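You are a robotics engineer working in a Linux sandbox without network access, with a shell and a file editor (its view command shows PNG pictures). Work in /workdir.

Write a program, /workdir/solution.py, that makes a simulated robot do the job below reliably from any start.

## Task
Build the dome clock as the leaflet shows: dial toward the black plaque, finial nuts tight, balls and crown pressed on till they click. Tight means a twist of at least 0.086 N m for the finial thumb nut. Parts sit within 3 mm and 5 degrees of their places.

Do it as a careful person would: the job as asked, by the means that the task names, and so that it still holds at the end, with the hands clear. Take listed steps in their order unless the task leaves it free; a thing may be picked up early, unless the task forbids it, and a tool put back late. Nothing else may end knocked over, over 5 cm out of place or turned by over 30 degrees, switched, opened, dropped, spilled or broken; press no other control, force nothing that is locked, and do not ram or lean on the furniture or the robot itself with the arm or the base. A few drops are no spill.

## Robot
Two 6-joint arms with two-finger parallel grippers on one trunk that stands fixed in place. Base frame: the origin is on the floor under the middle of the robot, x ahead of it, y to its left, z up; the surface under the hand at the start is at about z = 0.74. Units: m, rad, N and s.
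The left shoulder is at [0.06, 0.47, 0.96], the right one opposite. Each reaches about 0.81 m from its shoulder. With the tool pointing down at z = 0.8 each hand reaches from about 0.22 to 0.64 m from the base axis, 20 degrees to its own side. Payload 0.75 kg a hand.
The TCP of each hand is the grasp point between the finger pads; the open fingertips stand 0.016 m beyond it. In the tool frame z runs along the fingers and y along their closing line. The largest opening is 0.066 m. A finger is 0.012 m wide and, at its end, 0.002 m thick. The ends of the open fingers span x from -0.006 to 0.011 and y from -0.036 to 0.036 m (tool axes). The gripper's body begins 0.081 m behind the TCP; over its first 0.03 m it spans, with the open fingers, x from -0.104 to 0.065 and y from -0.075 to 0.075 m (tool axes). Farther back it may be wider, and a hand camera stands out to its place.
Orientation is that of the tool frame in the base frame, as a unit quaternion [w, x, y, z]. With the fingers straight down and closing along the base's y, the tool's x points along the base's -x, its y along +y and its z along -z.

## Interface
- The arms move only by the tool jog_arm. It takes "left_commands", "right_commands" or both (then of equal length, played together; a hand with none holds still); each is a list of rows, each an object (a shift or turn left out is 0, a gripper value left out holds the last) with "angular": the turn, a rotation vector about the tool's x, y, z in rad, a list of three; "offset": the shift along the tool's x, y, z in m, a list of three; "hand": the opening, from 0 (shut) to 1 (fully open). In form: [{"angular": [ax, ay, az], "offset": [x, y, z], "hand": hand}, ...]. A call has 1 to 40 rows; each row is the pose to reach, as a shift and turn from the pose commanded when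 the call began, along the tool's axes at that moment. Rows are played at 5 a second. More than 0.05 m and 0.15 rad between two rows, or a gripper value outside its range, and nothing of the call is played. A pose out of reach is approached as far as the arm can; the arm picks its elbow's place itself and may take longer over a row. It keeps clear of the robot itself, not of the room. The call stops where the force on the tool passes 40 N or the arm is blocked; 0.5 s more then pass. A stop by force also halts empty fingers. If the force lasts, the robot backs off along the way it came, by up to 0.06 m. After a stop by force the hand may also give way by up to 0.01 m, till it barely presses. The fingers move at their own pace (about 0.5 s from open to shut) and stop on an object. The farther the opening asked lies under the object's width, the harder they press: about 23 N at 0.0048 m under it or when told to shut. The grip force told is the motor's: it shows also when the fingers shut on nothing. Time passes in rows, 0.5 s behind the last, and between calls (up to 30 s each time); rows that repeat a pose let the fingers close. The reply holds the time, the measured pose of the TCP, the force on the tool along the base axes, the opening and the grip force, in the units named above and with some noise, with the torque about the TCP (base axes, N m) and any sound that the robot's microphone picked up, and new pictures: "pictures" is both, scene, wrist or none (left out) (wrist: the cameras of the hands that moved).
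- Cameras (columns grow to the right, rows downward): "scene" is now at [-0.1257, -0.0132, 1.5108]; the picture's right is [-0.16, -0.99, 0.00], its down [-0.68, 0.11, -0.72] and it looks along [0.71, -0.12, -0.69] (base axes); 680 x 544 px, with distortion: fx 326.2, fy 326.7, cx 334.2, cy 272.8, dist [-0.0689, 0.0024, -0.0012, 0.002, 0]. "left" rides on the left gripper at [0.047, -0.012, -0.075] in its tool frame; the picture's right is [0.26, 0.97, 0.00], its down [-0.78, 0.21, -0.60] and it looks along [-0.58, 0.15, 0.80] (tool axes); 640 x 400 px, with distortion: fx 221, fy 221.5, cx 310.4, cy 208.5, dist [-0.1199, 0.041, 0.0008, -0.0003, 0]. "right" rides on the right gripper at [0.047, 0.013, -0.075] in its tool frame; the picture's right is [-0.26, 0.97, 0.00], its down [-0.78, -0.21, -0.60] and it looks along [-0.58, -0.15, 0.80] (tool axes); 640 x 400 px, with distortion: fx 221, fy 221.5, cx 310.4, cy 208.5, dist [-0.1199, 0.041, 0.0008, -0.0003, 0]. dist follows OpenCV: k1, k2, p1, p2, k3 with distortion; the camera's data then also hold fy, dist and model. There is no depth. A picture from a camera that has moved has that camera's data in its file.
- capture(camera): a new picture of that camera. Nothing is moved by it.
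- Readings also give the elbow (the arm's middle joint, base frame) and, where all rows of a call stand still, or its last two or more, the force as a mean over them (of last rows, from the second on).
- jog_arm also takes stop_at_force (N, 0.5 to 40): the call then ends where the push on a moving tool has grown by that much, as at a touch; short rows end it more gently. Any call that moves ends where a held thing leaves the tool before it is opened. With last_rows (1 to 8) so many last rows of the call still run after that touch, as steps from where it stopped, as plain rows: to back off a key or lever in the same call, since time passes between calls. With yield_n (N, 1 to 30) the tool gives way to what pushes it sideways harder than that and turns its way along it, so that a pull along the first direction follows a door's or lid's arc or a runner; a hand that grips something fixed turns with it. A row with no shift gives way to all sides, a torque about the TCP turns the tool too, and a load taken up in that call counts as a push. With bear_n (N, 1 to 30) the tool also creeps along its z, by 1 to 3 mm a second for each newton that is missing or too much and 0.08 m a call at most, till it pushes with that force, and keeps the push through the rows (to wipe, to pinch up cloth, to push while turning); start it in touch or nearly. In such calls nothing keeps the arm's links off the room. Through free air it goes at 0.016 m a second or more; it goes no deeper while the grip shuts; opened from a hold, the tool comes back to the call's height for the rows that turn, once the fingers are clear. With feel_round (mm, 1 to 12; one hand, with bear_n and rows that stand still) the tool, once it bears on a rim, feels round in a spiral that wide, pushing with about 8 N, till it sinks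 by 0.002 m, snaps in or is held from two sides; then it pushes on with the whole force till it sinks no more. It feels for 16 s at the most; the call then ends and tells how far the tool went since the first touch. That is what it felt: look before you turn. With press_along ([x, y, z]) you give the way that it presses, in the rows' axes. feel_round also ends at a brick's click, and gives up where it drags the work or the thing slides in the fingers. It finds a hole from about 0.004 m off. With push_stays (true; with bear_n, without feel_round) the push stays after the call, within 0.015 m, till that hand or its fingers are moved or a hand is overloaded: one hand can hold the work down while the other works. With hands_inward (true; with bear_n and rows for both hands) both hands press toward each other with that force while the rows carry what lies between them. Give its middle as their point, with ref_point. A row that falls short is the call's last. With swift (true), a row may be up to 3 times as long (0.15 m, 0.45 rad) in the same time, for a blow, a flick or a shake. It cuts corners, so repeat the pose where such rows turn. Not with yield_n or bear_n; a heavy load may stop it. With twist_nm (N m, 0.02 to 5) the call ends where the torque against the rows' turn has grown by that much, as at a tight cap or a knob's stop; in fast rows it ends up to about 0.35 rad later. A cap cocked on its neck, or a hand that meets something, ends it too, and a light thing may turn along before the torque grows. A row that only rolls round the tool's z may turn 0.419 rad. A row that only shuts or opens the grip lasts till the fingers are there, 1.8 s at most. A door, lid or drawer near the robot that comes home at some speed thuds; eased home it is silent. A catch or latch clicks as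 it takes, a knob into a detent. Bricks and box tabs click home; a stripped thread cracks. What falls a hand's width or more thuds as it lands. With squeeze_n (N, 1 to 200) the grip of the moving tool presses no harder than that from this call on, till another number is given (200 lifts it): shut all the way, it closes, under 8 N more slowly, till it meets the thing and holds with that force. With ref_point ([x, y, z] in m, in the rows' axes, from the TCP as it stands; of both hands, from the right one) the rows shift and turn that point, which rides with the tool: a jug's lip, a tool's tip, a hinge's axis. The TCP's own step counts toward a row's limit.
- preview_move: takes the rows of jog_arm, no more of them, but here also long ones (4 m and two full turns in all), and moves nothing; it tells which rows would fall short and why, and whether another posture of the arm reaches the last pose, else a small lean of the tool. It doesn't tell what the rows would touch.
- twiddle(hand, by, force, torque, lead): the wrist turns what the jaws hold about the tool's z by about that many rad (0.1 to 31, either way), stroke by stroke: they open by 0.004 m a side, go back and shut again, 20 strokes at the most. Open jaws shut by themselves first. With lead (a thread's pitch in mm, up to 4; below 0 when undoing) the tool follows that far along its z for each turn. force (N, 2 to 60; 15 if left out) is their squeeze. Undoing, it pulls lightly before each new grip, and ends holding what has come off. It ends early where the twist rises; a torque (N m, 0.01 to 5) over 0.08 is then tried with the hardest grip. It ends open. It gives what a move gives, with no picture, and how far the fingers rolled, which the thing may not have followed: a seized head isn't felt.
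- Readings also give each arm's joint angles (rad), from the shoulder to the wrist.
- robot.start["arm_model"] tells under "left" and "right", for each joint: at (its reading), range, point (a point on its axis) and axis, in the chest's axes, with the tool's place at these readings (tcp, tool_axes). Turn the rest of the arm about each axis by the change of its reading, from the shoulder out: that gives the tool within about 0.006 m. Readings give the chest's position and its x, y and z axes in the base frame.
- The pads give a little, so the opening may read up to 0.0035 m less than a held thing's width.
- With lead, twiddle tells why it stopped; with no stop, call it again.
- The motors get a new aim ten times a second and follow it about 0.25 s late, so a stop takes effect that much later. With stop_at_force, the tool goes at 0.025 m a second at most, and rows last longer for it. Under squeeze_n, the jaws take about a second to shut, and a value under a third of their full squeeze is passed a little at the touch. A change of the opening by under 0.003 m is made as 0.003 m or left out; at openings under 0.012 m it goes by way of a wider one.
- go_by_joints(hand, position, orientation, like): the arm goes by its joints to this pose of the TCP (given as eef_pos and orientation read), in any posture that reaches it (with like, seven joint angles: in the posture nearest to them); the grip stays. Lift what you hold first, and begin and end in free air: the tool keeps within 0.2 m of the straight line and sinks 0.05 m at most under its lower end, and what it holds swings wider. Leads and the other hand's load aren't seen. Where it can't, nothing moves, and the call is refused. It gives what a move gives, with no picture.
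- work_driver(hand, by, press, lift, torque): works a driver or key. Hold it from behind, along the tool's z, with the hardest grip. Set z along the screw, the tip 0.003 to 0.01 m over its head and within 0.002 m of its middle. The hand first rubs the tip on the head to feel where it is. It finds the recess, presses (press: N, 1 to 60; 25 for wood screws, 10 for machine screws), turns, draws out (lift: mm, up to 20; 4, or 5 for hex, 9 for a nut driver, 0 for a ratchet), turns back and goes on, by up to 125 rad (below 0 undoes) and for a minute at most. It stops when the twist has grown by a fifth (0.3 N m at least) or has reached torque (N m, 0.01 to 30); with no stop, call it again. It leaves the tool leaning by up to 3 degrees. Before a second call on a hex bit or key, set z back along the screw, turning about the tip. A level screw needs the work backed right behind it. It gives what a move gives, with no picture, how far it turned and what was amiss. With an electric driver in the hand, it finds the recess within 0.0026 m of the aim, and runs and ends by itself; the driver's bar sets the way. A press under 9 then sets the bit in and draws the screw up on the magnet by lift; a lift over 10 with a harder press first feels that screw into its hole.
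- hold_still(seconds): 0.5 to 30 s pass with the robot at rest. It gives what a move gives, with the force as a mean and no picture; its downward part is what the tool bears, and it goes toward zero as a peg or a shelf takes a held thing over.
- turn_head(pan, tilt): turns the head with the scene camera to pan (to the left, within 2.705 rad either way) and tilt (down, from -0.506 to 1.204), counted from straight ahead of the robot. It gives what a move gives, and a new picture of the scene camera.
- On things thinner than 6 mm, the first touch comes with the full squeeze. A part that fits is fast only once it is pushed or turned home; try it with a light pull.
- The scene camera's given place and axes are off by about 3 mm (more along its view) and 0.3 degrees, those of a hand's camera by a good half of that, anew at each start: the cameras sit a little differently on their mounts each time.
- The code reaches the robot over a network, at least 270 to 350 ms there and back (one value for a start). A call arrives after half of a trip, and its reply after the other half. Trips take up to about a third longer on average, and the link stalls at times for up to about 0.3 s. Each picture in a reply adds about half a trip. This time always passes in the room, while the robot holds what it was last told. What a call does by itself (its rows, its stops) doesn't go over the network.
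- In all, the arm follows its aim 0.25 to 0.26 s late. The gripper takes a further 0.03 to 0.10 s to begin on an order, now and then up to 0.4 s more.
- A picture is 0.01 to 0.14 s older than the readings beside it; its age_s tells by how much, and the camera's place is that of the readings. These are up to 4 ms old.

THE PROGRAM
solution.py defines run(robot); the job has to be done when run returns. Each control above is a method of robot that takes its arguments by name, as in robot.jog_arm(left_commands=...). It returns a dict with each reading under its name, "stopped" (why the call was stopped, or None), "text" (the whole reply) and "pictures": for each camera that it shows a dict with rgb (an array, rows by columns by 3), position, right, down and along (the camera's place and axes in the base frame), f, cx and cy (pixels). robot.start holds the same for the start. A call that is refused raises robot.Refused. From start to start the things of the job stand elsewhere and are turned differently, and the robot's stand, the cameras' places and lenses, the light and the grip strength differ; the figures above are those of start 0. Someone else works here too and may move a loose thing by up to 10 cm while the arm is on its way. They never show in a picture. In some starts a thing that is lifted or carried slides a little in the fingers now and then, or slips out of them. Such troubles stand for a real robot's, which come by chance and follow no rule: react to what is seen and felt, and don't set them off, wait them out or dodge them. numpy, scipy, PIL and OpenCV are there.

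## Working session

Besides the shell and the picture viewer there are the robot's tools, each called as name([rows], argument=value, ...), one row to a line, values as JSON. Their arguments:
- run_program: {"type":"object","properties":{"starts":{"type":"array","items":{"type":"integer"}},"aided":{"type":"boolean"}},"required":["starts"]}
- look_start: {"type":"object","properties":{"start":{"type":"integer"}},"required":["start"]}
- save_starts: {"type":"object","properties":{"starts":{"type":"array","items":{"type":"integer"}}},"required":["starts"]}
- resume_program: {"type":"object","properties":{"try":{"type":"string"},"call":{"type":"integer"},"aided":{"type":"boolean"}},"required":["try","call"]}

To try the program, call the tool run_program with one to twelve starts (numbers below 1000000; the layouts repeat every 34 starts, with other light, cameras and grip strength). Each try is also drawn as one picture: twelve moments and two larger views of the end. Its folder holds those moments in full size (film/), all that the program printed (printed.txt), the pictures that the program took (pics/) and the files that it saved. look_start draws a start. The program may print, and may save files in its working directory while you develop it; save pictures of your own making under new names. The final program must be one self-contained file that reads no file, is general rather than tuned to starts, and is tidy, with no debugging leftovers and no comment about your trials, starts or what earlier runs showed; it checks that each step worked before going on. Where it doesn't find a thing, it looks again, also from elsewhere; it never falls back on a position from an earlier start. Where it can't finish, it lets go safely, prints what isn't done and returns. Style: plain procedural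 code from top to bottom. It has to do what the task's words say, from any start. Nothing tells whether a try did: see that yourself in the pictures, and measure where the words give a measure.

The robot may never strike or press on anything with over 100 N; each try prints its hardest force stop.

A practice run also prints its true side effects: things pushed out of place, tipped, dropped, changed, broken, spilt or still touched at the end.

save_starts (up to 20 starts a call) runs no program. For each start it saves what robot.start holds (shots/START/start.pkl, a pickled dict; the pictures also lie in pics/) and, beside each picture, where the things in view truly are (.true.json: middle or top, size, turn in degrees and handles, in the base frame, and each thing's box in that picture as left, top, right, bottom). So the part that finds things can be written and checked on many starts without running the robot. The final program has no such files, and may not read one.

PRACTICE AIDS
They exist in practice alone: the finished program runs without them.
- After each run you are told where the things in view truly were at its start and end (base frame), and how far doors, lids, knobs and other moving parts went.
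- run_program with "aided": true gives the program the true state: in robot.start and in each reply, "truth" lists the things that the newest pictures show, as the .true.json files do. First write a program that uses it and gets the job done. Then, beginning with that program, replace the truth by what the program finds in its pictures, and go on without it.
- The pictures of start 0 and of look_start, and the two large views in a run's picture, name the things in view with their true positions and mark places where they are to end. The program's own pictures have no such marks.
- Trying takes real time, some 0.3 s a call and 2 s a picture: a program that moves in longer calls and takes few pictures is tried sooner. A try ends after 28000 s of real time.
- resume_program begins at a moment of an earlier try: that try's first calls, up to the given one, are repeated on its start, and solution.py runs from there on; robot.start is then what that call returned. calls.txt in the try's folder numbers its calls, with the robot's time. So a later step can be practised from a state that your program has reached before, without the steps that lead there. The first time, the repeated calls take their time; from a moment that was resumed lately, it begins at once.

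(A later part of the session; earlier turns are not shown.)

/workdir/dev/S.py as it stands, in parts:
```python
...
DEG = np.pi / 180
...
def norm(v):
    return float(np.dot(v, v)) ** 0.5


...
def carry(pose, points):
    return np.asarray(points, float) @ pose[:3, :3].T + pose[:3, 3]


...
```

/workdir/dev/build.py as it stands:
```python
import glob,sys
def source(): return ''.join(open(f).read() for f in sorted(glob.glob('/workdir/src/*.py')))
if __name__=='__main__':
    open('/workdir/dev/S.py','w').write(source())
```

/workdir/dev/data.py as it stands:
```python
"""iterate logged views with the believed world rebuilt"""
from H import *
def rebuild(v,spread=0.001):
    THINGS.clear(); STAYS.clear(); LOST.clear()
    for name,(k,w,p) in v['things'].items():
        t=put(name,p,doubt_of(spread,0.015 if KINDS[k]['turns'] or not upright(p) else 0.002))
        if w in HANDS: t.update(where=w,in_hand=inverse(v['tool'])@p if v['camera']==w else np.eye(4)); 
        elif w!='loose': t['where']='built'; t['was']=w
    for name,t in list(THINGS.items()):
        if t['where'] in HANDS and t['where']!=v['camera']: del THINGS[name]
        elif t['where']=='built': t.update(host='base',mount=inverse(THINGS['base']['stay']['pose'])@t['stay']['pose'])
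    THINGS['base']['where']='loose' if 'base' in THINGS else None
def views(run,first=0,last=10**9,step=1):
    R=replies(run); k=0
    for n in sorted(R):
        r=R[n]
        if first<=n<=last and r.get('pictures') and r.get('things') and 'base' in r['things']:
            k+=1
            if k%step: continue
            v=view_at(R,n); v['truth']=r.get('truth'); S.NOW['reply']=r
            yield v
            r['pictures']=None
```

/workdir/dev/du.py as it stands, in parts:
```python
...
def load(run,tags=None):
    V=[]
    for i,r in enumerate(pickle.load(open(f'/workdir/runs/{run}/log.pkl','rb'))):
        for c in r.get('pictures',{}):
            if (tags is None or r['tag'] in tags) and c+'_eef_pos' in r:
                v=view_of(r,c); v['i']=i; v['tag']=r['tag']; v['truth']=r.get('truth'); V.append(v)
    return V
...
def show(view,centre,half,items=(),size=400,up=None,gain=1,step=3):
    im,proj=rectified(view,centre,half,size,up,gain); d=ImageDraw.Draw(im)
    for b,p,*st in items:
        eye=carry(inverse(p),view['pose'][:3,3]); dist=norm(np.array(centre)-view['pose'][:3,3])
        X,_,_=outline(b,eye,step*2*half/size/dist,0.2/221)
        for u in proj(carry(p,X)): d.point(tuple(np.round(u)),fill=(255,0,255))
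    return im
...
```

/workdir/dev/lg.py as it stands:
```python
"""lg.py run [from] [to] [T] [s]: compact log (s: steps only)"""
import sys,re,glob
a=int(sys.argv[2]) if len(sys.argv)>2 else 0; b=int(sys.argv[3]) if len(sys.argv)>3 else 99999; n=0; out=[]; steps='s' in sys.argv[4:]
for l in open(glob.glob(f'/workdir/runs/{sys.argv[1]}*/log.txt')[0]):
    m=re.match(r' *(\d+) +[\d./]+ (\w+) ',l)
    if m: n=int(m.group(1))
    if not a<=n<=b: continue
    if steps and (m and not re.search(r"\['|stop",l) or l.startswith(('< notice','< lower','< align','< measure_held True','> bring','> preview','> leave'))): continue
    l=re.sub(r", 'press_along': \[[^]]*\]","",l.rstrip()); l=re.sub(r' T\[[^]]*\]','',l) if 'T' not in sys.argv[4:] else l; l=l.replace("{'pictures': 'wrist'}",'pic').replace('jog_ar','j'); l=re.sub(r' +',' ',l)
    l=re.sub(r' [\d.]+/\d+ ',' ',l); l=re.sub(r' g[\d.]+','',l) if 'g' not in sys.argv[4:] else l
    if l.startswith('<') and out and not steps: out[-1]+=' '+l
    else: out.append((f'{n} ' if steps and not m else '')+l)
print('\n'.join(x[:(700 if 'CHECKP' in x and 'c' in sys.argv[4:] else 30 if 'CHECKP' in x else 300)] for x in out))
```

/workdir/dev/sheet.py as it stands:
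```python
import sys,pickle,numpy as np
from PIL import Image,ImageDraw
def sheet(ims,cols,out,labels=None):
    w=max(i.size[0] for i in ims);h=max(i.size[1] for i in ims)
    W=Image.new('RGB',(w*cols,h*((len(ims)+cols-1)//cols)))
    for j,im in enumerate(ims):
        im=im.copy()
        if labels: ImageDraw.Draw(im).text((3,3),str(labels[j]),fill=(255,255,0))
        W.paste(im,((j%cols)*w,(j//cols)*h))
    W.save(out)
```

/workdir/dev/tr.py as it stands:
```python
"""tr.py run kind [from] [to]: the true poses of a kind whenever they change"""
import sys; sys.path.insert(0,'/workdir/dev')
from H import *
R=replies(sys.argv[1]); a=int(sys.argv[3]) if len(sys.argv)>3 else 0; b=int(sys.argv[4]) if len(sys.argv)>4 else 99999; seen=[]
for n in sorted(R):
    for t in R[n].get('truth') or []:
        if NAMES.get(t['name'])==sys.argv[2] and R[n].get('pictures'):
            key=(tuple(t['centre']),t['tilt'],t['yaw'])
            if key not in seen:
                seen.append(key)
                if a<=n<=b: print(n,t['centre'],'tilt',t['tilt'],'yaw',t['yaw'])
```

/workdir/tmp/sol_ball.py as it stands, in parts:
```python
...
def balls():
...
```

View /workdir/tmp/v.png

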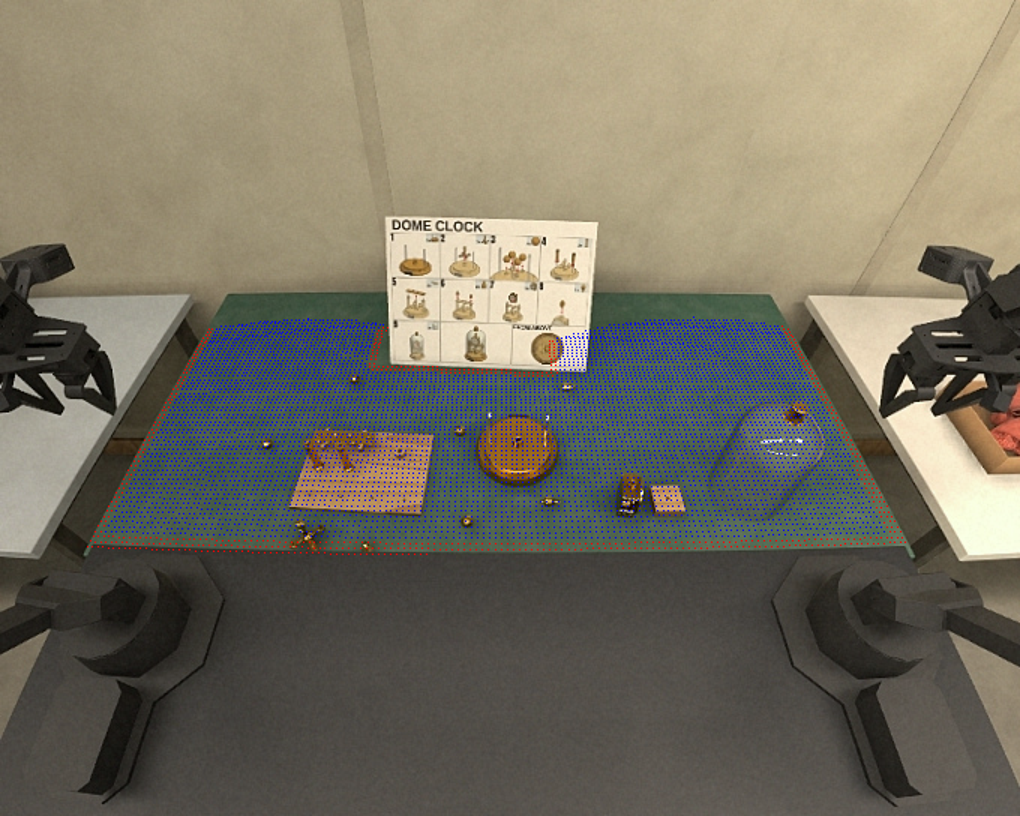

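```bash
cd /workdir; python dev/lg.py 037_start280 0 900 s | cut -c1-220 | grep "nut\|!!\|##" | head -30; echo; python dev/lg.py 037_start282 1040 1100 g| cut -c1-200; python dev/tr.py 037_start282 crown
```

```text
0 ## finding the parts
22 < find ball 1:l [432.2 272.6 740. ]y0.0t0.0; ball 2:l [533.4 267.6 740.2]y0.0t0.0; ball 3:l [299.4 193.6 739.8]y-0.0t0.0; ball 4:l [267.4 493.8 740. ]y-0.0t0.0; nut 1:l [483.3 -86.4 747.9]y9.4t90.0; crown:l [ 322.4 -2
52 < find ball 1:l [432.4 272.1 740. ]y-0.0t0.0; ball 2:l [267.6 493.1 740. ]y-0.0t0.0; ball 3:l [533.2 267.2 740.2]y-0.0t0.0; ball 4:l [299.6 193.4 739.9]y-0.0t0.0; nut 1:l [477.4 482.6 756. ]y26.8t90.0; nut 2:l [483.5 
57 < find ball 1:l [432.4 271.9 740. ]y0.0t0.0; ball 2:l [267.6 493. 740. ]y-0.0t0.0; ball 3:l [299.6 193.2 739.9]y-0.0t0.0; ball 4:l [533.2 267. 740.1]y-0.0t0.0; nut 1:l [483.2 -86.1 747.8]y6.0t90.0; nut 2:l [478.9 453.
60 ## placing the base
125 ## the pendulum
139 !! 139 At the pendulum: the pendulum slipped from the fingers.
189 ## the balls
211 < find nut 2:l [483.5 504.3 756.1]y-90.2t90.0
213 < find nut 2:l [483.4 499.7 756.1]y-93.9t90.0
344 !! 344 At the balls: the ball is not where it was.
484 ## turning the pendulum true
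534 ## the pillars
604 ## the platform
653 ## the nuts
653 > seat_part nut 1 base [48] 0.0120 0.0600
655 > take nut 1 <r c5.0 lean40 lean50>
694 > tighten nut 1
801 > seat_part nut 2 base [24] 0.0120 0.0600
801 !! 801 At the nuts: no hand can bring the nut to its place.
891 !! 891 At the nuts: a nut is not to be found.

1040 j1 R [ 433.3 -215.3 839.8] F[0.0, 0.5, 2.1] w66.0 g0.0 pic < notice board dome crown < refit True [ 455.3 -201.9 748.5]y30.2t90.0
1041 j2 R [ 433.1 -215.6 839.5] F[0.1, 0.6, 1.3] w28.8 g0.0
1042 j4 R [ 432. -213.7 796.1] F[-1.1, -1.1, 1.9] w28.8 g0.2
1043 j1 R [ 432.1 -213.5 796.1] F[-1.2, -2.0, 2.6] w28.8 g0.0 pic < notice board dome crown < refit True [ 455.2 -201.7 748.3]y30.9t90.1
1044 j2 R [ 432.7 -215. 778.5] F[-2.0, -1.6, 2.2] w28.8 g0.1
1045 j3 R [ 434.1 -214.4 770.4] F[-1.5, -1.4, 2.3] w28.8 g0.1
1046 j3 R [ 434.6 -212.9 763.8] F[-1.2, -0.2, 2.2] w28.8 g0.1
1047 j3 R [ 434. -213.3 760.2] F[-1.1, -0.7, 1.9] w28.8 g0.1 < lower True miss [-0.7 -0.8 0.1]
1048 j2 R [ 434. -213.7 759.6] F[-1.9, -0.8, 2.7] w15.8 g28.2
1049 j4 R [ 433.2 -215.4 766.7] F[1.9, 1.8, -3.5] w15.8 g28.2
1050 j6 R [ 431. -211.9 834.8] F[1.3, 1.6, -4.0] w15.8 g27.7
1051 j1 R [ 430.8 -212. 834.9] F[2.3, 2.9, -2.0] w15.8 g28.1 pic < measure_held True [-6.8 0. 26.1]y0.0t139.7
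> bring crown <r c1.6 lean50 lean40> [326.5 7. 905.7]y87.9t0.0
REFUSED go_by_joints it found no way there; nothing moved
1052 j28 R [326.1 -5.2 991.3] F[0.7, 0.1, -2.5] w15.8 g27.6
1053 j1 R [326. -5. 991.6] F[0.1, -0.6, -2.2] w15.8 g28.3 pic < notice board base movement < measure_held True [-6.8 -0. 26.2]y-0.0t139.8
1054 j3 R [326.2 -5.4 959.6] F[0.1, 0.0, 1.9] w15.8 g28.2
1055 j1 R [326.1 -5.5 959.4] F[0.5, 0.5, 1.6] w15.8 g27.8 pic < notice base movement < measure_held True [-6.8 -0. 26.3]y-0.0t139.8
> let_down right [326. -4.8 930.2]y87.8t139.8 0.0078 0.0000
1056 j3 R [326.5 -4.8 952.2] F[0.6, 0.7, 1.0] w15.8 g28.9
1057 j2 R [324.4 -6. 944.4] F[0.7, 0.1, 0.4] w15.8 g28.4
1058 j2 R [325.6 -4.9 941.4] F[-0.3, -0.3, 2.4] w15.8 g28.3 < lower True miss [ 0.4 0.1 -11.2]
1059 j2 R [326.5 -3.8 936.9] F[-0.6, 0.9, 1.2] w15.8 g28.2
1060 j2 R [326.7 -2.2 936.7] F[0.1, -1.1, 7.4] w15.8 g27.6 < lower False miss [-0.8 -2.9 -6.7]
1061 j3 R [325.3 -5.4 930.9] F[-0.5, -1.2, 3.7] w15.8 g27.4
1062 j3 R [325.5 -4.6 930.6] F[-1.0, -0.8, 7.4] w15.8 g27.8 < let_down True miss [ 0.6 -0.3 -0.4] short 0.0 q3 1.71
> leave <r c1.6 lean50 lean40>
1063 j2 R [324.1 -5.5 923.5] F[0.2, -0.6, 1.6] w25.7 g0.1 ['heard: snap']
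1064 j4 R [323.6 -4.3 935.8] F[-0.4, -0.2, -2.0] w25.7 g0.1
1065 j5 R [325. -4.8 984. ] F[0.5, 0.2, -2.1] w25.7 g0.1
> press_on crown 0.0257 0.0090
1066 j2 L [ 209.2 460.7 1115.1] F[-0.7, 0.0, -0.3] w9.9 g0.1
1067 go_by_0 R [ 208.4 -449. 1113.2] F[1.6, 0.5, 1.2] w25.7 g0.0
1068 go_by_0 L [328.6 8. 996.9] F[-3.6, 6.9, -1.5] w9.9 g0.0
1069 j2 L [329.8 6.8 978.8] F[4.6, -7.2, 1.5] w9.9 g0.0
1070 j2 L [332.1 8.2 966.7] F[3.4, -8.0, 0.7] w9.9 g0.1
1071 j5 L [331.1 10.1 952.7] F[-1.6, 1.3, -0.4] w9.9 g0.1
1072 j2 L [332.2 8.7 950.9] F[-0.5, 1.5, 0.5] w9.9 g0.1
1073 j2 L [331.8 7.2 948. ] F[2.2, -0.9, 3.3] w9.9 g0.8 < lower True miss [-0.9 1. -0.7]
1074 j2 L [331.9 7.4 947.7] F[2.8, -4.0, 9.4] w9.9 g0.1 < lower False miss [-1. 0.9 -0.3]
1075 j3 L [331.9 7.4 947.6] F[1.6, -2.7, 12.4] w10.2 g1.0
1076 j3 L [331.8 8. 947.3] F[0.0, 1.1, 11.8] w10.2 g0.9
1077 j3 L [331.8 8. 947.2] F[-0.9, 2.6, 15.2] w10.2 g1.0
1078 j3 L [331.9 8. 947.1] F[1.9, -1.3, 20.5] w10.2 g1.9
1079 j3 L [331.8 8.2 947.1] F[0.2, 2.3, 21.5] w10.5 g1.2
1080 j3 L [332. 8.2 947. ] F[2.4, -2.4, 27.6] w10.5 g1.7
1081 j3 L [332. 8.2 947. ] F[2.4, -1.7, 32.3] w10.5 g1.2
1082 j5 L [331.4 7.3 956.4] F[-3.7, 6.0, -1.3] w9.9 g0.1
1083 j4 L [331. 7.2 993.8] F[-3.6, 6.8, -1.7] w9.9 g0.0 < press_on False
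> press_on crown 0.0257 0.0090
1084 j2 L [331.3 7.2 993.9] F[-4.7, 6.6, -3.5] w9.9 g0.1
1085 j2 L [331.7 8. 980.9] F[3.6, -8.2, 2.3] w9.9 g0.1
1086 j2 L [331.3 8.9 965.8] F[4.5, -7.5, 0.2] w9.9 g0.1
1087 j5 L [330.8 9.6 957.6] F[0.9, -1.7, 1.9] w9.9 g0.0
1088 j2 L [331.1 9.1 953.1] F[0.4, 1.0, 0.7] w9.9 g0.0
1089 j2 L [331.5 8.4 948.6] F[1.3, -0.9, 1.5] w9.9 g0.1 < lower True miss [-0.6 -0.1 -1.2]
1090 j2 L [331.6 7.9 947.8] F[-1.5, 3.4, 3.8] w10.2 g0.0 < lower False miss [-0.7 0.4 -0.4]
1091 j3 L [331.5 7.9 947.6] F[-1.5, 4.1, 6.7] w9.9 g0.5
1092 j3 L [331.8 7.8 947.5] F[-1.4, 1.9, 12.1] w10.5 g1.4
1093 j3 L [331.8 7.8 947.4] F[0.0, 2.7, 13.4] w10.5 g1.3
1094 j3 L [331.8 7.8 947.5] F[1.8, -1.0, 18.3] w10.2 g1.2
1095 j3 L [331.8 7.9 947.4] F[2.2, -2.3, 23.0] w10.2 g1.4
1096 j3 L [331.9 7.8 947.3] F[1.4, -2.4, 28.5] w10.5 g1.9
1097 j3 L [331.9 7.9 947.3] F[1.5, 0.0, 28.0] w10.5 g1.2
1098 j5 L [330.5 9.5 954.9] F[-3.3, 4.1, -2.0] w9.9 g0.2
1099 j4 L [330.4 8.5 995.7] F[-4.5, 6.5, -2.1] w9.9 g0.1 < press_on False
!! 1099 At the crown: the crown doesn't click.
> stand_back
1100 j2 L [330.9 7.9 994.4] F[0.6, -1.3, 0.8] w9.9 g0.0
0 [0.523, 0.003, 0.748] tilt 90 yaw 0.0
1020 [0.523, 0.003, 0.828] tilt 90 yaw 157.0
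1024 [0.44, -0.212, 0.827] tilt 89 yaw 28.0
1035 [0.441, -0.211, 0.748] tilt 90 yaw -60.0
1051 [0.438, -0.209, 0.823] tilt 89 yaw -55.0
1053 [0.327, 0.006, 0.984] tilt 0 yaw -103.0
1055 [0.327, 0.005, 0.952] tilt 0 yaw -103.0
1103 [0.326, 0.005, 0.922] tilt 0 yaw -103.0
1274 [0.326, 0.004, 0.922] tilt 0 yaw -103.0
```

```bash
cd /workdir; python dev/lg.py 037_start284 195 300 | cut -c1-170 | grep -v "^[0-9]* j. [LR] [^<']*$" | head -60; python dev/tr.py 037_start284 ball 200 500
```

```text
 195 j4 L [531.1 211.1 814.4] F[1.9, -2.2, -3.2] w10.6
 196 j6 L [529.7 212.9 879. ] F[0.0, -0.2, -3.2] w10.6
 197 j1 L [529.8 212.6 879.5] F[0.8, 0.8, -2.2] w10.6 pic < measure_held True [18.8 0.3 59. ]y164.3t164.8
> bring pendulum <l c0.4 lean15 lean15> [377.3 -10.1 768.3]y-51.0t0.0
 198 go_by_0 L [372.6 -15. 928.7] F[-3.9, 5.2, -1.8] w10.6
 199 j1 L [372.6 -15.3 928.9] F[-2.8, 3.9, -1.2] w10.6 pic < notice base movement block nut1 < measure_held True [19. 0.3 58.3]y164.3t164.5
 200 j3 L [375.9 -12.3 896.3] F[0.2, -1.1, 1.8] w10.6
 201 j1 L [375.9 -12.2 896. ] F[-0.6, -0.7, 1.2] w10.6 pic < notice base movement block nut1 < measure_held True [19.2 0.1 57.9]y164.3t164.2
 202 j3 L [379.3 -12.7 863.6] F[-1.1, -2.2, 0.9] w10.6
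 203 j1 L [379.3 -12.6 863.3] F[-0.1, -0.4, 1.7] w10.6 pic < notice base movement < measure_held True [19.2 0.1 58. ]y164.2t164.4
> let_down left [378.3 -12.9 829.2]y113.7t164.4 0.0115 0.0000
 204 j3 L [379.6 -12.6 855. ] F[0.0, -0.5, 1.9] w10.6
 205 j2 L [380.1 -12.9 850.1] F[0.0, 0.2, 1.3] w10.6
 206 j2 L [379.3 -12. 843.7] F[0.0, -0.3, 0.8] w10.6 < lower True miss [ -0.8 -0.9 -14.5]
 207 j2 L [377.8 -12.1 839.2] F[0.4, 0.2, 0.8] w10.6
 208 j2 L [377.9 -12.4 834.3] F[-1.3, 0.4, -0.2] w10.6
 209 j2 L [378.5 -12.7 831.9] F[0.0, -0.4, 1.5] w10.6
 210 j2 L [378.7 -12.9 830.1] F[-0.3, 0.5, 4.0] w10.6 < lower True miss [ 0.4 0.2 -0.9]
 211 j3 L [378.8 -13. 830. ] F[-1.4, 2.8, 8.2] w10.6 < let_down True miss [ 0.1 0.3 -0.8] short 0.0 q3 1.22
> leave <l c0.4 lean15 lean15>
 212 j2 L [379. -13.3 830.1] F[0.0, -1.5, 0.5] w19.5
 213 j4 L [377.2 -13.5 839. ] F[0.1, 0.5, -2.3] w19.5
 214 j6 L [377.2 -14.2 907.1] F[0.1, 0.0, -2.8] w19.5
> examine pendulum 0.1396
 215 j2 L [378.4 -13.8 908.3] F[0.5, -0.6, -2.3] w66.0
 216 go_by_0 L [371.2 1.3 874.4] F[-0.4, 0.3, 1.0] w66.0
 217 j1 L [371.1 3. 872.5] F[-0.8, 0.7, 0.3] w66.0 pic < notice base
 218 go_by_0 L [ 216.5 457.9 1115.1] F[-0.1, -1.0, 2.0] w66.0
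 219 go_by_0 R [395.3 -43.6 864.5] F[-3.8, -1.9, 1.2] w65.7
 220 j1 R [395.6 -43.2 864.6] F[-2.6, -3.5, 1.1] w65.7 pic < notice base < notice pendulum < notice pendulum < find_turn 2 [377.5 -10. 768.1]y-50.3t1.4 < examine [377.5 -
CHECKPOINT 2 220 | base:l [377
## the balls
> seat_part ball 3 pendulum [96] 0.0060 0.0750
> preview <l c1.3 lean30 lean30>
 221 go_by_0 R [ 218.4 -454.3 1114.5] F[0.9, 1.3, 2.1] w65.7
 222 go_by_0 L [379.4 16.2 881.8] F[-4.0, 3.6, 0.0] w66.0
 223 j1 L [380. 15.6 881.5] F[-3.2, 4.3, -0.7] w66.0 pic < notice base movement block pendulum crown nut1 nut2 ball3
> take ball 3 <l c1.3 lean30 lean30>
 224 go_by_0 L [379.8 16.1 931.1] F[-0.2, -0.6, -2.1] w66.0
 225 go_by_0 L [264.6 42.1 932.5] F[2.9, -3.3, -0.7] w66.0
 226 go_by_0 L [263.5 41.4 841.6] F[-0.5, -0.6, 1.8] w66.0
 227 j1 L [263.5 41.7 840.8] F[-0.6, -0.7, 1.3] w66.0 pic < notice base block pendulum crown nut1 nut2 ball3
 228 j2 L [264.1 41.8 840. ] F[1.2, -0.4, 1.2] w33.0
 229 j4 L [263.6 41.5 795.7] F[1.3, -1.1, 2.0] w33.0
 230 j1 L [264. 42.4 794.9] F[0.1, -0.2, 1.0] w33.0 pic < notice block crown ball3
 231 j2 L [262.8 42.6 778.1] F[-2.0, 2.4, 1.4] w33.0
 232 j3 L [263.1 41.4 771.6] F[-2.7, 2.3, 2.3] w33.0
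 233 j3 L [265.2 41.3 767. ] F[-1.4, 0.5, 1.8] w33.0
 234 j2 L [264.9 41.7 761.3] F[-1.4, 1.6, 1.6] w33.0 < lower True miss [-0.5 0.2 -0.5]
 235 j2 L [266.2 40.9 761.6] F[-1.5, 0.1, 2.1] w19.8
 236 j4 L [265.3 42.1 771.5] F[1.8, -1.9, -3.9] w19.8
 237 j6 L [267.1 42. 836.9] F[-1.1, 0.5, -1.5] w0.0 stopped in row 5 (left hand): the held thing left the tool; the commanded pose is now the measured one ['stopped in ro
!! 237 At the balls: the ball slipped from the fingers.
> stand_back
 238 j2 L [267.6 41.8 837.4] F[1.0, -0.3, -2.0] w0.0
 239 j2 L [267.5 41.2 838.4] F[-1.0, 0.2, -1.8] w9.9
> take_stock
 240 go_by_0 L [ 216.3 457.3 1114.7] F[1.5, 0.2, 0.8] w9.9
 241 turn_h0 {'pan': 0.0, 'tilt': 0.85} < notice board base platform movement block pillar1 pillar2 pendulum dome crown nut1 nut2 ball1 ball2 ball4 < notice board base pl
> settle_base 1.0472
241 [0.288, 0.055, 0.75] tilt 124 yaw -157.0
278 [0.289, 0.055, 0.826] tilt 125 yaw -157.0
282 [0.374, 0.013, 0.869] tilt 124 yaw -178.0
284 [0.374, 0.013, 0.845] tilt 124 yaw -178.0
286 [0.374, 0.012, 0.822] tilt 124 yaw -178.0
294 [0.373, 0.013, 0.825] tilt 125 yaw -177.0
303 [0.372, 0.011, 0.827] tilt 125 yaw -177.0
311 [0.372, 0.012, 0.827] tilt 125 yaw -176.0
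322 [0.374, 0.013, 0.827] tilt 125 yaw -179.0
333 [0.372, 0.012, 0.826] tilt 125 yaw -177.0
342 [0.373, 0.01, 0.825] tilt 126 yaw -178.0
351 [0.373, 0.011, 0.825] tilt 126 yaw -177.0
360 [0.373, 0.011, 0.826] tilt 126 yaw -177.0
369 [0.371, 0.013, 0.826] tilt 126 yaw -177.0
379 [0.37, 0.008, 0.828] tilt 125 yaw -178.0
390 [0.372, 0.008, 0.823] tilt 126 yaw -176.0
400 [0.373, 0.011, 0.824] tilt 125 yaw -173.0
413 [0.208, 0.457, 1.104] tilt 146 yaw -47.0
415 [0.207, 0.458, 1.104] tilt 146 yaw -47.0
417 [0.207, 0.458, 1.103] tilt 146 yaw -47.0
426 [0.346, -0.011, 0.866] tilt 126 yaw -37.0
428 [0.346, -0.01, 0.842] tilt 126 yaw -37.0
430 [0.348, -0.011, 0.822] tilt 126 yaw -37.0
439 [0.347, -0.011, 0.827] tilt 126 yaw -37.0
448 [0.348, -0.01, 0.826] tilt 126 yaw -37.0
459 [0.347, -0.012, 0.826] tilt 126 yaw -36.0
467 [0.349, -0.009, 0.825] tilt 126 yaw -36.0
478 [0.347, -0.009, 0.826] tilt 126 yaw -36.0
486 [0.346, -0.012, 0.827] tilt 126 yaw -37.0
497 [0.346, -0.012, 0.824] tilt 126 yaw -36.0
```

```bash
cd /workdir; for r in 289 290; do python dev/lg.py 037_start$r 150 520 s | cut -c1-150 | grep "!!\|> take\|seat_part\|let_down [TF]\|< find" | head -32; python dev/tr.py 037_start$r ball 150 480 | awk '$6>8' | head -20; done
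```

```text
172 < let_down True miss [-0.4 0.2 0.8] short 0.0 q3 1.19
181 < find_turn 2 [391.9 -1. 768.5]y-10.3t1.5
181 > seat_part ball 3 pendulum [96] 0.0060 0.0750
184 > take ball 3 <l c0.8 lean30 lean30>
214 < let_down True miss [-0.4 -1.2 -1.1] short 0.2 q3 1.62
237 < find_turn 2 [392.6 -0.6 768.4]y-12.4t4.3
237 > seat_part ball 4 pendulum [24] 0.0060 0.0750
241 > take ball 4 <r c1.3 lean0 lean0>
271 < let_down True miss [-0.3 1.8 0.2] short -1.9 q3 0.93
296 < find_turn 2 [392.6 0.2 768.3]y-17.2t0.3
296 > seat_part ball 2 pendulum [48] 0.0060 0.0750
299 > take ball 2 <l c1.1 lean30 lean30>
306 !! 306 At the balls: the ball is not where it was.
310 > take_stock
324 < find_rods base:l [392.7 0.1 740.4]y80.2t0.2
324 < find ball 2:l [639.7 276. 740. ]y-0.0t0.0
327 < find ball 2:l [636.3 275.2 740. ]y-0.0t0.0
334 < find_turn 2 [392.1 0.5 768.3]y-17.3t1.5
334 > seat_part ball 2 pendulum [48] 0.0060 0.0750
337 > take ball 2 <l c1.1 lean30 lean30>
366 < let_down True miss [1.1 1.3 2.3] short -0.2 q3 1.27
391 < find_turn 2 [393. 0.3 768.4]y-18.5t4.8
391 > seat_part ball 1 pendulum [24] 0.0060 0.0750
393 > take ball 1 <l c2.8 lean30 lean30>
419 < let_down False miss [ -1.2 2. -15.5] short -1.9 q3 1.33
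420 !! 420 At the balls: the ball slipped from the fingers.
424 > take_stock
436 < find_rods base:l [392.7 0.5 740.6]y80.5t0.3
436 < find ball 1:l [505.6 138.1 740. ]y0.0t0.0
439 < find ball 1:l [505.5 137.6 740. ]y0.0t0.0
446 < find_turn 2 [393. 0.7 768.6]y-18.2t4.9
446 > seat_part ball 1 pendulum [24] 0.0060 0.0750
203 [0.374, 0.022, 0.87] tilt 13 yaw -165.0
205 [0.374, 0.022, 0.846] tilt 13 yaw -165.0
207 [0.374, 0.021, 0.823] tilt 13 yaw -165.0
153 < find_turn 2 [300.2 -0.4 768.7]y-24.2t2.2
153 > seat_part ball 1 pendulum [96] 0.0060 0.0750
156 > take ball 1 <l c0.9 lean30 lean30>
161 !! 161 At the balls: the ball is not where it was.
165 > take_stock
178 < find_rods base:l [300.9 0.4 740.3]y-115.1t0.1
178 < find ball 1:l [298.9 152. 740. ]y0.0t0.0
181 < find ball 1:l [297.8 151.9 740. ]y0.0t0.0
188 < find_turn 2 [300.4 0.2 768.6]y-24.1t1.5
188 > seat_part ball 4 pendulum [96] 0.0060 0.0750
191 > take ball 4 <l c0.8 lean30 lean30>
220 < let_down True miss [-0.5 -1.1 1.7] short 0.2 q3 1.84
243 < find_turn 2 [301. -0.1 768.6]y-26.5t4.5
243 > seat_part ball 1 pendulum [24] 0.0060 0.0750
245 > take ball 1 <l c0.7 lean15 lean15>
276 < let_down True miss [0.1 0.8 1.7] short -1.9 q3 1.35
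300 < find_turn 2 [300.4 0.5 768.5]y-27.5t1.6
300 > seat_part ball 2 pendulum [48] 0.0060 0.0750
303 > take ball 2 <l c1.0 lean15 lean15>
320 !! 320 At the balls: the ball slipped from the fingers.
322 > take_stock
335 < find_rods base:l [301. 0.4 740.2]y-115.2t0.2
335 < find ball 2:l [585.2 166.8 740. ]y-0.0t0.0
338 < find ball 2:l [584. 165.4 740. ]y0.0t0.0
345 < find_turn 2 [300.3 0. 768.8]y-27.5t1.9
345 > seat_part ball 2 pendulum [48] 0.0060 0.0750
348 > take ball 2 <l c1.2 lean15 lean15>
374 < let_down False miss [ 0.6 0.8 -5.5] short -0.7 q3 1.47
377 < find_turn 1 [300.9 0.6 769. ]y-30.4t0.8
385 < let_down False miss [ 2.1 1.3 -5.9] short -0.1 q3 1.47
388 < find_turn 1 [301.4 0.5 769.2]y-33.4t0.9
396 < let_down False miss [ 1.1 1.6 -6.8] short 0.4 q3 1.49
324 [0.58, 0.16, 0.75] tilt 101 yaw 117.0
362 [0.582, 0.158, 0.83] tilt 101 yaw 117.0
364 [0.273, -0.014, 0.87] tilt 100 yaw 164.0
366 [0.275, -0.011, 0.846] tilt 100 yaw 164.0
368 [0.276, -0.012, 0.823] tilt 100 yaw 164.0
377 [0.276, -0.012, 0.828] tilt 100 yaw 165.0
388 [0.275, -0.011, 0.827] tilt 100 yaw 162.0
399 [0.276, -0.012, 0.828] tilt 100 yaw 159.0
410 [0.274, -0.008, 0.825] tilt 100 yaw 157.0
421 [0.273, -0.009, 0.827] tilt 100 yaw 159.0
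430 [0.276, -0.012, 0.83] tilt 100 yaw 158.0
441 [0.276, -0.008, 0.827] tilt 100 yaw 155.0
452 [0.276, -0.006, 0.828] tilt 100 yaw 152.0
461 [0.27, -0.006, 0.828] tilt 100 yaw 150.0
472 [0.273, -0.009, 0.829] tilt 100 yaw 151.0
```

```bash
cd /workdir; cat dev/du.py | sed -n 1,80p; cat > tmp/bv.py <<'E'
import sys; sys.path.insert(0,'/workdir/dev')
from data import *
out=[]
for run in ('036_start242','036_start263'):
    for v in views(run):
        if v['tag'].startswith('ball|'):
            _,name,label=v['tag'].split('|'); p=v['things'][name][2]; c=carry(p,[0,0,.0084])
            T=[t for t in v['truth'] if t['name']=='pendulum ball']
            if not T: continue
            t=min(T,key=lambda t:norm(np.array(t['centre'])-c))
            out.append(dict(run=run,name=name,label=label,n=v['n'],c=c,t=t,view={k:v[k] for k in v if k not in('things','truth')}))
import collections
g=collections.OrderedDict()
for o in out: g.setdefault((o['run'],o['name'],o['label']),[]).append(o)
for k,l in g.items(): print(k,len(l),l[0]['t']['centre'],l[0]['t']['tilt'],l[0]['t']['yaw'],np.round(l[-1]['c'],4))
print(out[0]['t'])
# keep small crops only
for o in out:
    v=o['view']
    for key in ('table','wood','works'): v.pop(key)
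    v['rgb']=v['rgb'].astype(np.float16); v['brass']=v['brass'].astype(np.float16); v['blueness']=v['blueness'].astype(np.float16)
pickle.dump(g,open('tmp/balls.pkl','wb'))
E
python tmp/bv.py
```

```text
import sys; sys.path.insert(0,'/workdir/dev')
import build
if open('/workdir/dev/S.py').read()!=build.source(): open('/workdir/dev/S.py','w').write(build.source())
import S, pickle, json, glob, numpy as np, cv2
from S import *
from sheet import *
from dl import truth
np.set_printoptions(suppress=True,linewidth=200,precision=2)
def load(run,tags=None):
    V=[]
    for i,r in enumerate(pickle.load(open(f'/workdir/runs/{run}/log.pkl','rb'))):
        for c in r.get('pictures',{}):
            if (tags is None or r['tag'] in tags) and c+'_eef_pos' in r:
                v=view_of(r,c); v['i']=i; v['tag']=r['tag']; v['truth']=r.get('truth'); V.append(v)
    return V
def overlay(view,items,box=None,zoom=3,edges=False,size=None,gain=1):
    """items: (body,pose,stuff)"""
    H,W=view['covered'].shape
    if box is None:
        P=np.vstack([pixels_of(view,carry(p,np.vstack(b['corners']))) for b,p,*_ in items]); lo=P.min(0);hi=P.max(0); c=(lo+hi)/2; r=min((hi-lo).max()/2+8,200)
        box=(int(c[0]-r),int(c[1]-r),int(c[0]-r)+int(2*r),int(c[1]-r)+int(2*r))
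    if size: zoom=size/(box[2]-box[0])
    im=Image.fromarray(np.clip(view['rgb']*gain,0,255).astype(np.uint8)).crop(box); im=im.resize((round(im.size[0]*zoom),round(im.size[1]*zoom)),Image.BICUBIC); d=ImageDraw.Draw(im)
    for b,p,*st in items:
        eye=carry(inverse(p),view['pose'][:3,3]); X,_,_=outline(b,eye,4/zoom/view['focal'][0],0.3/221)
        for u in (pixels_of(view,carry(p,X))-box[:2]+.5)*zoom-.5: d.point(tuple(np.round(u)),fill=(255,0,255)); d.point(tuple(np.round(u)+[1,0]),fill=(255,0,255))
        if edges and st:
            for u in (edge_terms(view,b,p,st[0],3)[3]-box[:2]+.5)*zoom-.5: d.point(tuple(np.round(u)),fill=(0,255,255))
    return im
def cal12():
    for h,e in (('left',[7.9,-1.0,3.3,-25.5,-19.0,24.9, -2.9,-1.7,.5, 5.3,-1.1, -1.6,-.4,.6,-1.3,-2.9,1.0]),('right',[1.5,-14.9,1.5,-1.1,-32.7,61.2, -6.4,-.2,-.6, -3.7,10.4, -.6,-.2,-1.2,.5,-3.3,.4])): ERRORS[h][:]=np.array(e)/1000
def rectified(view,centre,half,size=400,up=None,gain=1):
    """A virtual pinhole view looking straight at 'centre', +-half m across, vertical up."""
    eye=view['pose'][:3,3]; z=unit(np.array(centre)-eye); up=UP if up is None else np.array(up,float)
    x=unit(np.cross(z,up)); y=np.cross(z,x)
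    g=(np.arange(size)+.5)/size*2-1
    P=np.array(centre)+half*(g[None,:,None]*x+g[:,None,None]*y)
    px=pixels_of(view,P).astype(np.float32)
    im=cv2.remap(view['rgb'],px[...,0],px[...,1],cv2.INTER_CUBIC)
    def proj(X):
        d=np.asarray(X)-eye; d=d/(d@z)[...,None]*norm(np.array(centre)-eye)
        return np.stack([d@x,d@y],-1)/half*size/2+size/2-.5
    return Image.fromarray(np.clip(im*gain,0,255).astype(np.uint8)),proj
def show(view,centre,half,items=(),size=400,up=None,gain=1,step=3):
    im,proj=rectified(view,centre,half,size,up,gain); d=ImageDraw.Draw(im)
    for b,p,*st in items:
        eye=carry(inverse(p),view['pose'][:3,3]); dist=norm(np.array(centre)-view['pose'][:3,3])
        X,_,_=outline(b,eye,step*2*half/size/dist,0.2/221)
        for u in proj(carry(p,X)): d.point(tuple(np.round(u)),fill=(255,0,255))
    return im
NAMES={'clock base':'base','pendulum':'pendulum','clock pillar':'pillar','clock platform':'platform','clock movement':'movement','glass dome':'dome','pendulum ball':'ball','finial thumb nut':'nut','clock crown':'crown','clock parts board':'board','crown block':'block'}
def truth_poses(T):
    out=[]
    for t in T:
        k=NAMES.get(t['name'])
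        if not k: continue
        x,y,z=t['centre']; R=rot_z(t['yaw']*DEG); foot=t['foot_top_z'][0]
        if k in('nut','crown') and t['tilt']>45:
            R=R@rot_z(np.pi*(k=='crown'))@rot_y(np.pi/2); p=np.array([x,y,foot+{'nut':.008,'crown':.0084}[k]])-R[:,2]*{'nut':.014,'crown':.017}[k]
        elif k=='ball' and t['tilt']>20:
            R=R@rot_y(t['tilt']*DEG); p=np.array([x,y,.7503])-R[:,2]*.0084
        else: p=np.array([x,y,.7595 if k=='platform' and abs(foot-.76)<.002 else foot])+R@[0,{'base':.001,'movement':.002}.get(k,0),0]
        out.append((k,pose_of(p,R)))
    return out
def seed(T,noise=0,spread=None,rng=np.random.default_rng(0)):
    THINGS.clear(); STAYS.clear(); n={}
    for k,p in truth_poses(T):
        n[k]=n.get(k,-1)+1; name=k+(' %d'%(n[k]+1) if k in('ball','nut','pillar') else '')
        put(name,twisted(p,np.r_[rng.normal(size=2)*noise,0,0,0,rng.normal()*noise*5]),np.array([.01,.01,.0003,.002,.002,.1]) if spread is None else spread)
def compare(T):
    P=truth_poses(T); out=[]
    for t in THINGS.values():
        c=[p for k,p in P if k==t['kind']]
        if not c: continue
        p=place_of(t); mid=KINDS[t['kind']]['features'][0][0]['middle']*(t['kind'] in('nut','crown','ball')); q=min(c,key=lambda q:gap(p,q)); n=KINDS[t['kind']]['turns']
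        ang=wrap(yaw_of(p)-yaw_of(q),2*np.pi/n)/DEG if n else np.arccos(np.clip(p[:3,2]@q[:3,2],-1,1))/DEG
        out.append((t['name'],(carry(p,mid)-carry(q,mid))*1e3,ang,len(t['stay']['sightings'])))
    return out
def pcompare(T): print('; '.join(f"{n} {d[0]:.1f},{d[1]:.1f},{d[2]:.1f} {a:.1f}° n{k}" for n,d,a,k in compare(T)))
('036_start242', 'ball 1', 'start') 6 [0.567, 0.042, 0.75] 124 -104.0 [0.57 0.04 0.75]
('036_start242', 'ball 2', 'start') 6 [0.326, 0.155, 0.749] 0 122.0 [0.33 0.16 0.75]
('036_start242', 'ball 3', 'start') 6 [0.277, 0.087, 0.749] 0 -60.0 [0.28 0.09 0.75]
('036_start242', 'ball 4', 'start') 6 [0.314, 0.285, 0.749] 0 170.0 [0.31 0.29 0.75]
('036_start242', 'ball 2', '45') 6 [0.332, 0.149, 0.751] 51 19.0 [0.33 0.15 0.75]
('036_start242', 'ball 2', '70') 6 [0.342, 0.144, 0.749] 153 61.0 [0.34 0.15 0.75]
('036_start242', 'ball 2', '100') 6 [0.327, 0.148, 0.749] 180 115.0 [0.33 0.15 0.75]
('036_start242', 'ball 2', '130') 6 [0.328, 0.148, 0.749] 153 85.0 [0.33 0.15 0.75]
('036_start242', 'ball 2', '165') 6 [0.33, 0.151, 0.75] 124 -38.0 [0.33 0.15 0.75]
('036_start242', 'ball 2', '110') 6 [0.327, 0.15, 0.749] 180 165.0 [0.33 0.15 0.75]
('036_start242', 'ball 2', '55') 6 [0.33, 0.146, 0.75] 124 159.0 [0.33 0.15 0.75]
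('036_start242', 'ball 2', '15') 6 [0.332, 0.145, 0.75] 71 146.0 [0.33 0.15 0.75]
('036_start242', 'ball 2', '0') 6 [0.329, 0.148, 0.751] 51 -156.0 [0.33 0.15 0.75]
('036_start263', 'ball 1', 'start') 6 [0.351, -0.011, 0.749] 0 78.0 [ 0.35 -0.01  0.75]
('036_start263', 'ball 2', 'start') 6 [0.316, 0.215, 0.749] 0 -165.0 [0.31 0.22 0.75]
('036_start263', 'ball 3', 'start') 6 [0.354, 0.074, 0.749] 0 -54.0 [0.35 0.07 0.75]
('036_start263', 'ball 4', 'start') 6 [0.546, 0.099, 0.75] 71 0.0 [0.55 0.1  0.75]
('036_start263', 'ball 1', '45') 6 [0.285, -0.053, 0.75] 71 53.0 [ 0.28 -0.05  0.75]
('036_start263', 'ball 1', '70') 6 [0.276, -0.065, 0.75] 124 61.0 [ 0.27 -0.06  0.75]
('036_start263', 'ball 1', '100') 6 [0.273, -0.06, 0.749] 153 75.0 [ 0.27 -0.06  0.75]
('036_start263', 'ball 1', '130') 6 [0.272, -0.06, 0.749] 153 73.0 [ 0.27 -0.06  0.75]
('036_start263', 'ball 1', '165') 6 [0.272, -0.061, 0.75] 124 113.0 [ 0.27 -0.06  0.75]
('036_start263', 'ball 1', '110') 6 [0.272, -0.062, 0.749] 153 -117.0 [ 0.27 -0.06  0.75]
('036_start263', 'ball 1', '55') 6 [0.271, -0.066, 0.75] 124 -19.0 [ 0.27 -0.06  0.75]
{'name': 'pendulum ball', 'centre': [0.567, 0.042, 0.75], 'size': [0.021, 0.021, 0.019], 'yaw': -104.0, 'tilt': 124, 'foot_top_z': [0.734, 0.765]}
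```

```bash
cd /workdir; cat > tmp/bv2.py <<'E'
import sys; sys.path.insert(0,'/workdir/dev')
from du import *
g=pickle.load(open('tmp/balls.pkl','rb')); K=list(g)
ims=[];lab=[]
for i in map(int,sys.argv[1].split(',')):
    for o in g[K[i]]:
        v=dict(o['view'],rgb=o['view']['rgb'].astype(np.float32)); c=g[K[i]][-1]['c']*[1,1,0]+[0,0,.74+(.0084 if o['t']['tilt']==0 else .0103)]
        d=v['pose'][:3,3]-c
        ims.append(show(v,c,.015,(),210,gain=1.4)); lab.append(f"t{o['t']['tilt']} az{np.arctan2(d[1],d[0])/DEG:.0f} el{np.arcsin(d[2]/norm(d))/DEG:.0f} d{norm(d)*1e3:.0f}")
sheet(ims,6,'tmp/v.png',lab)
E
python tmp/bv2.py 1,0,4,5,6,11
```

```text
(no output)
```

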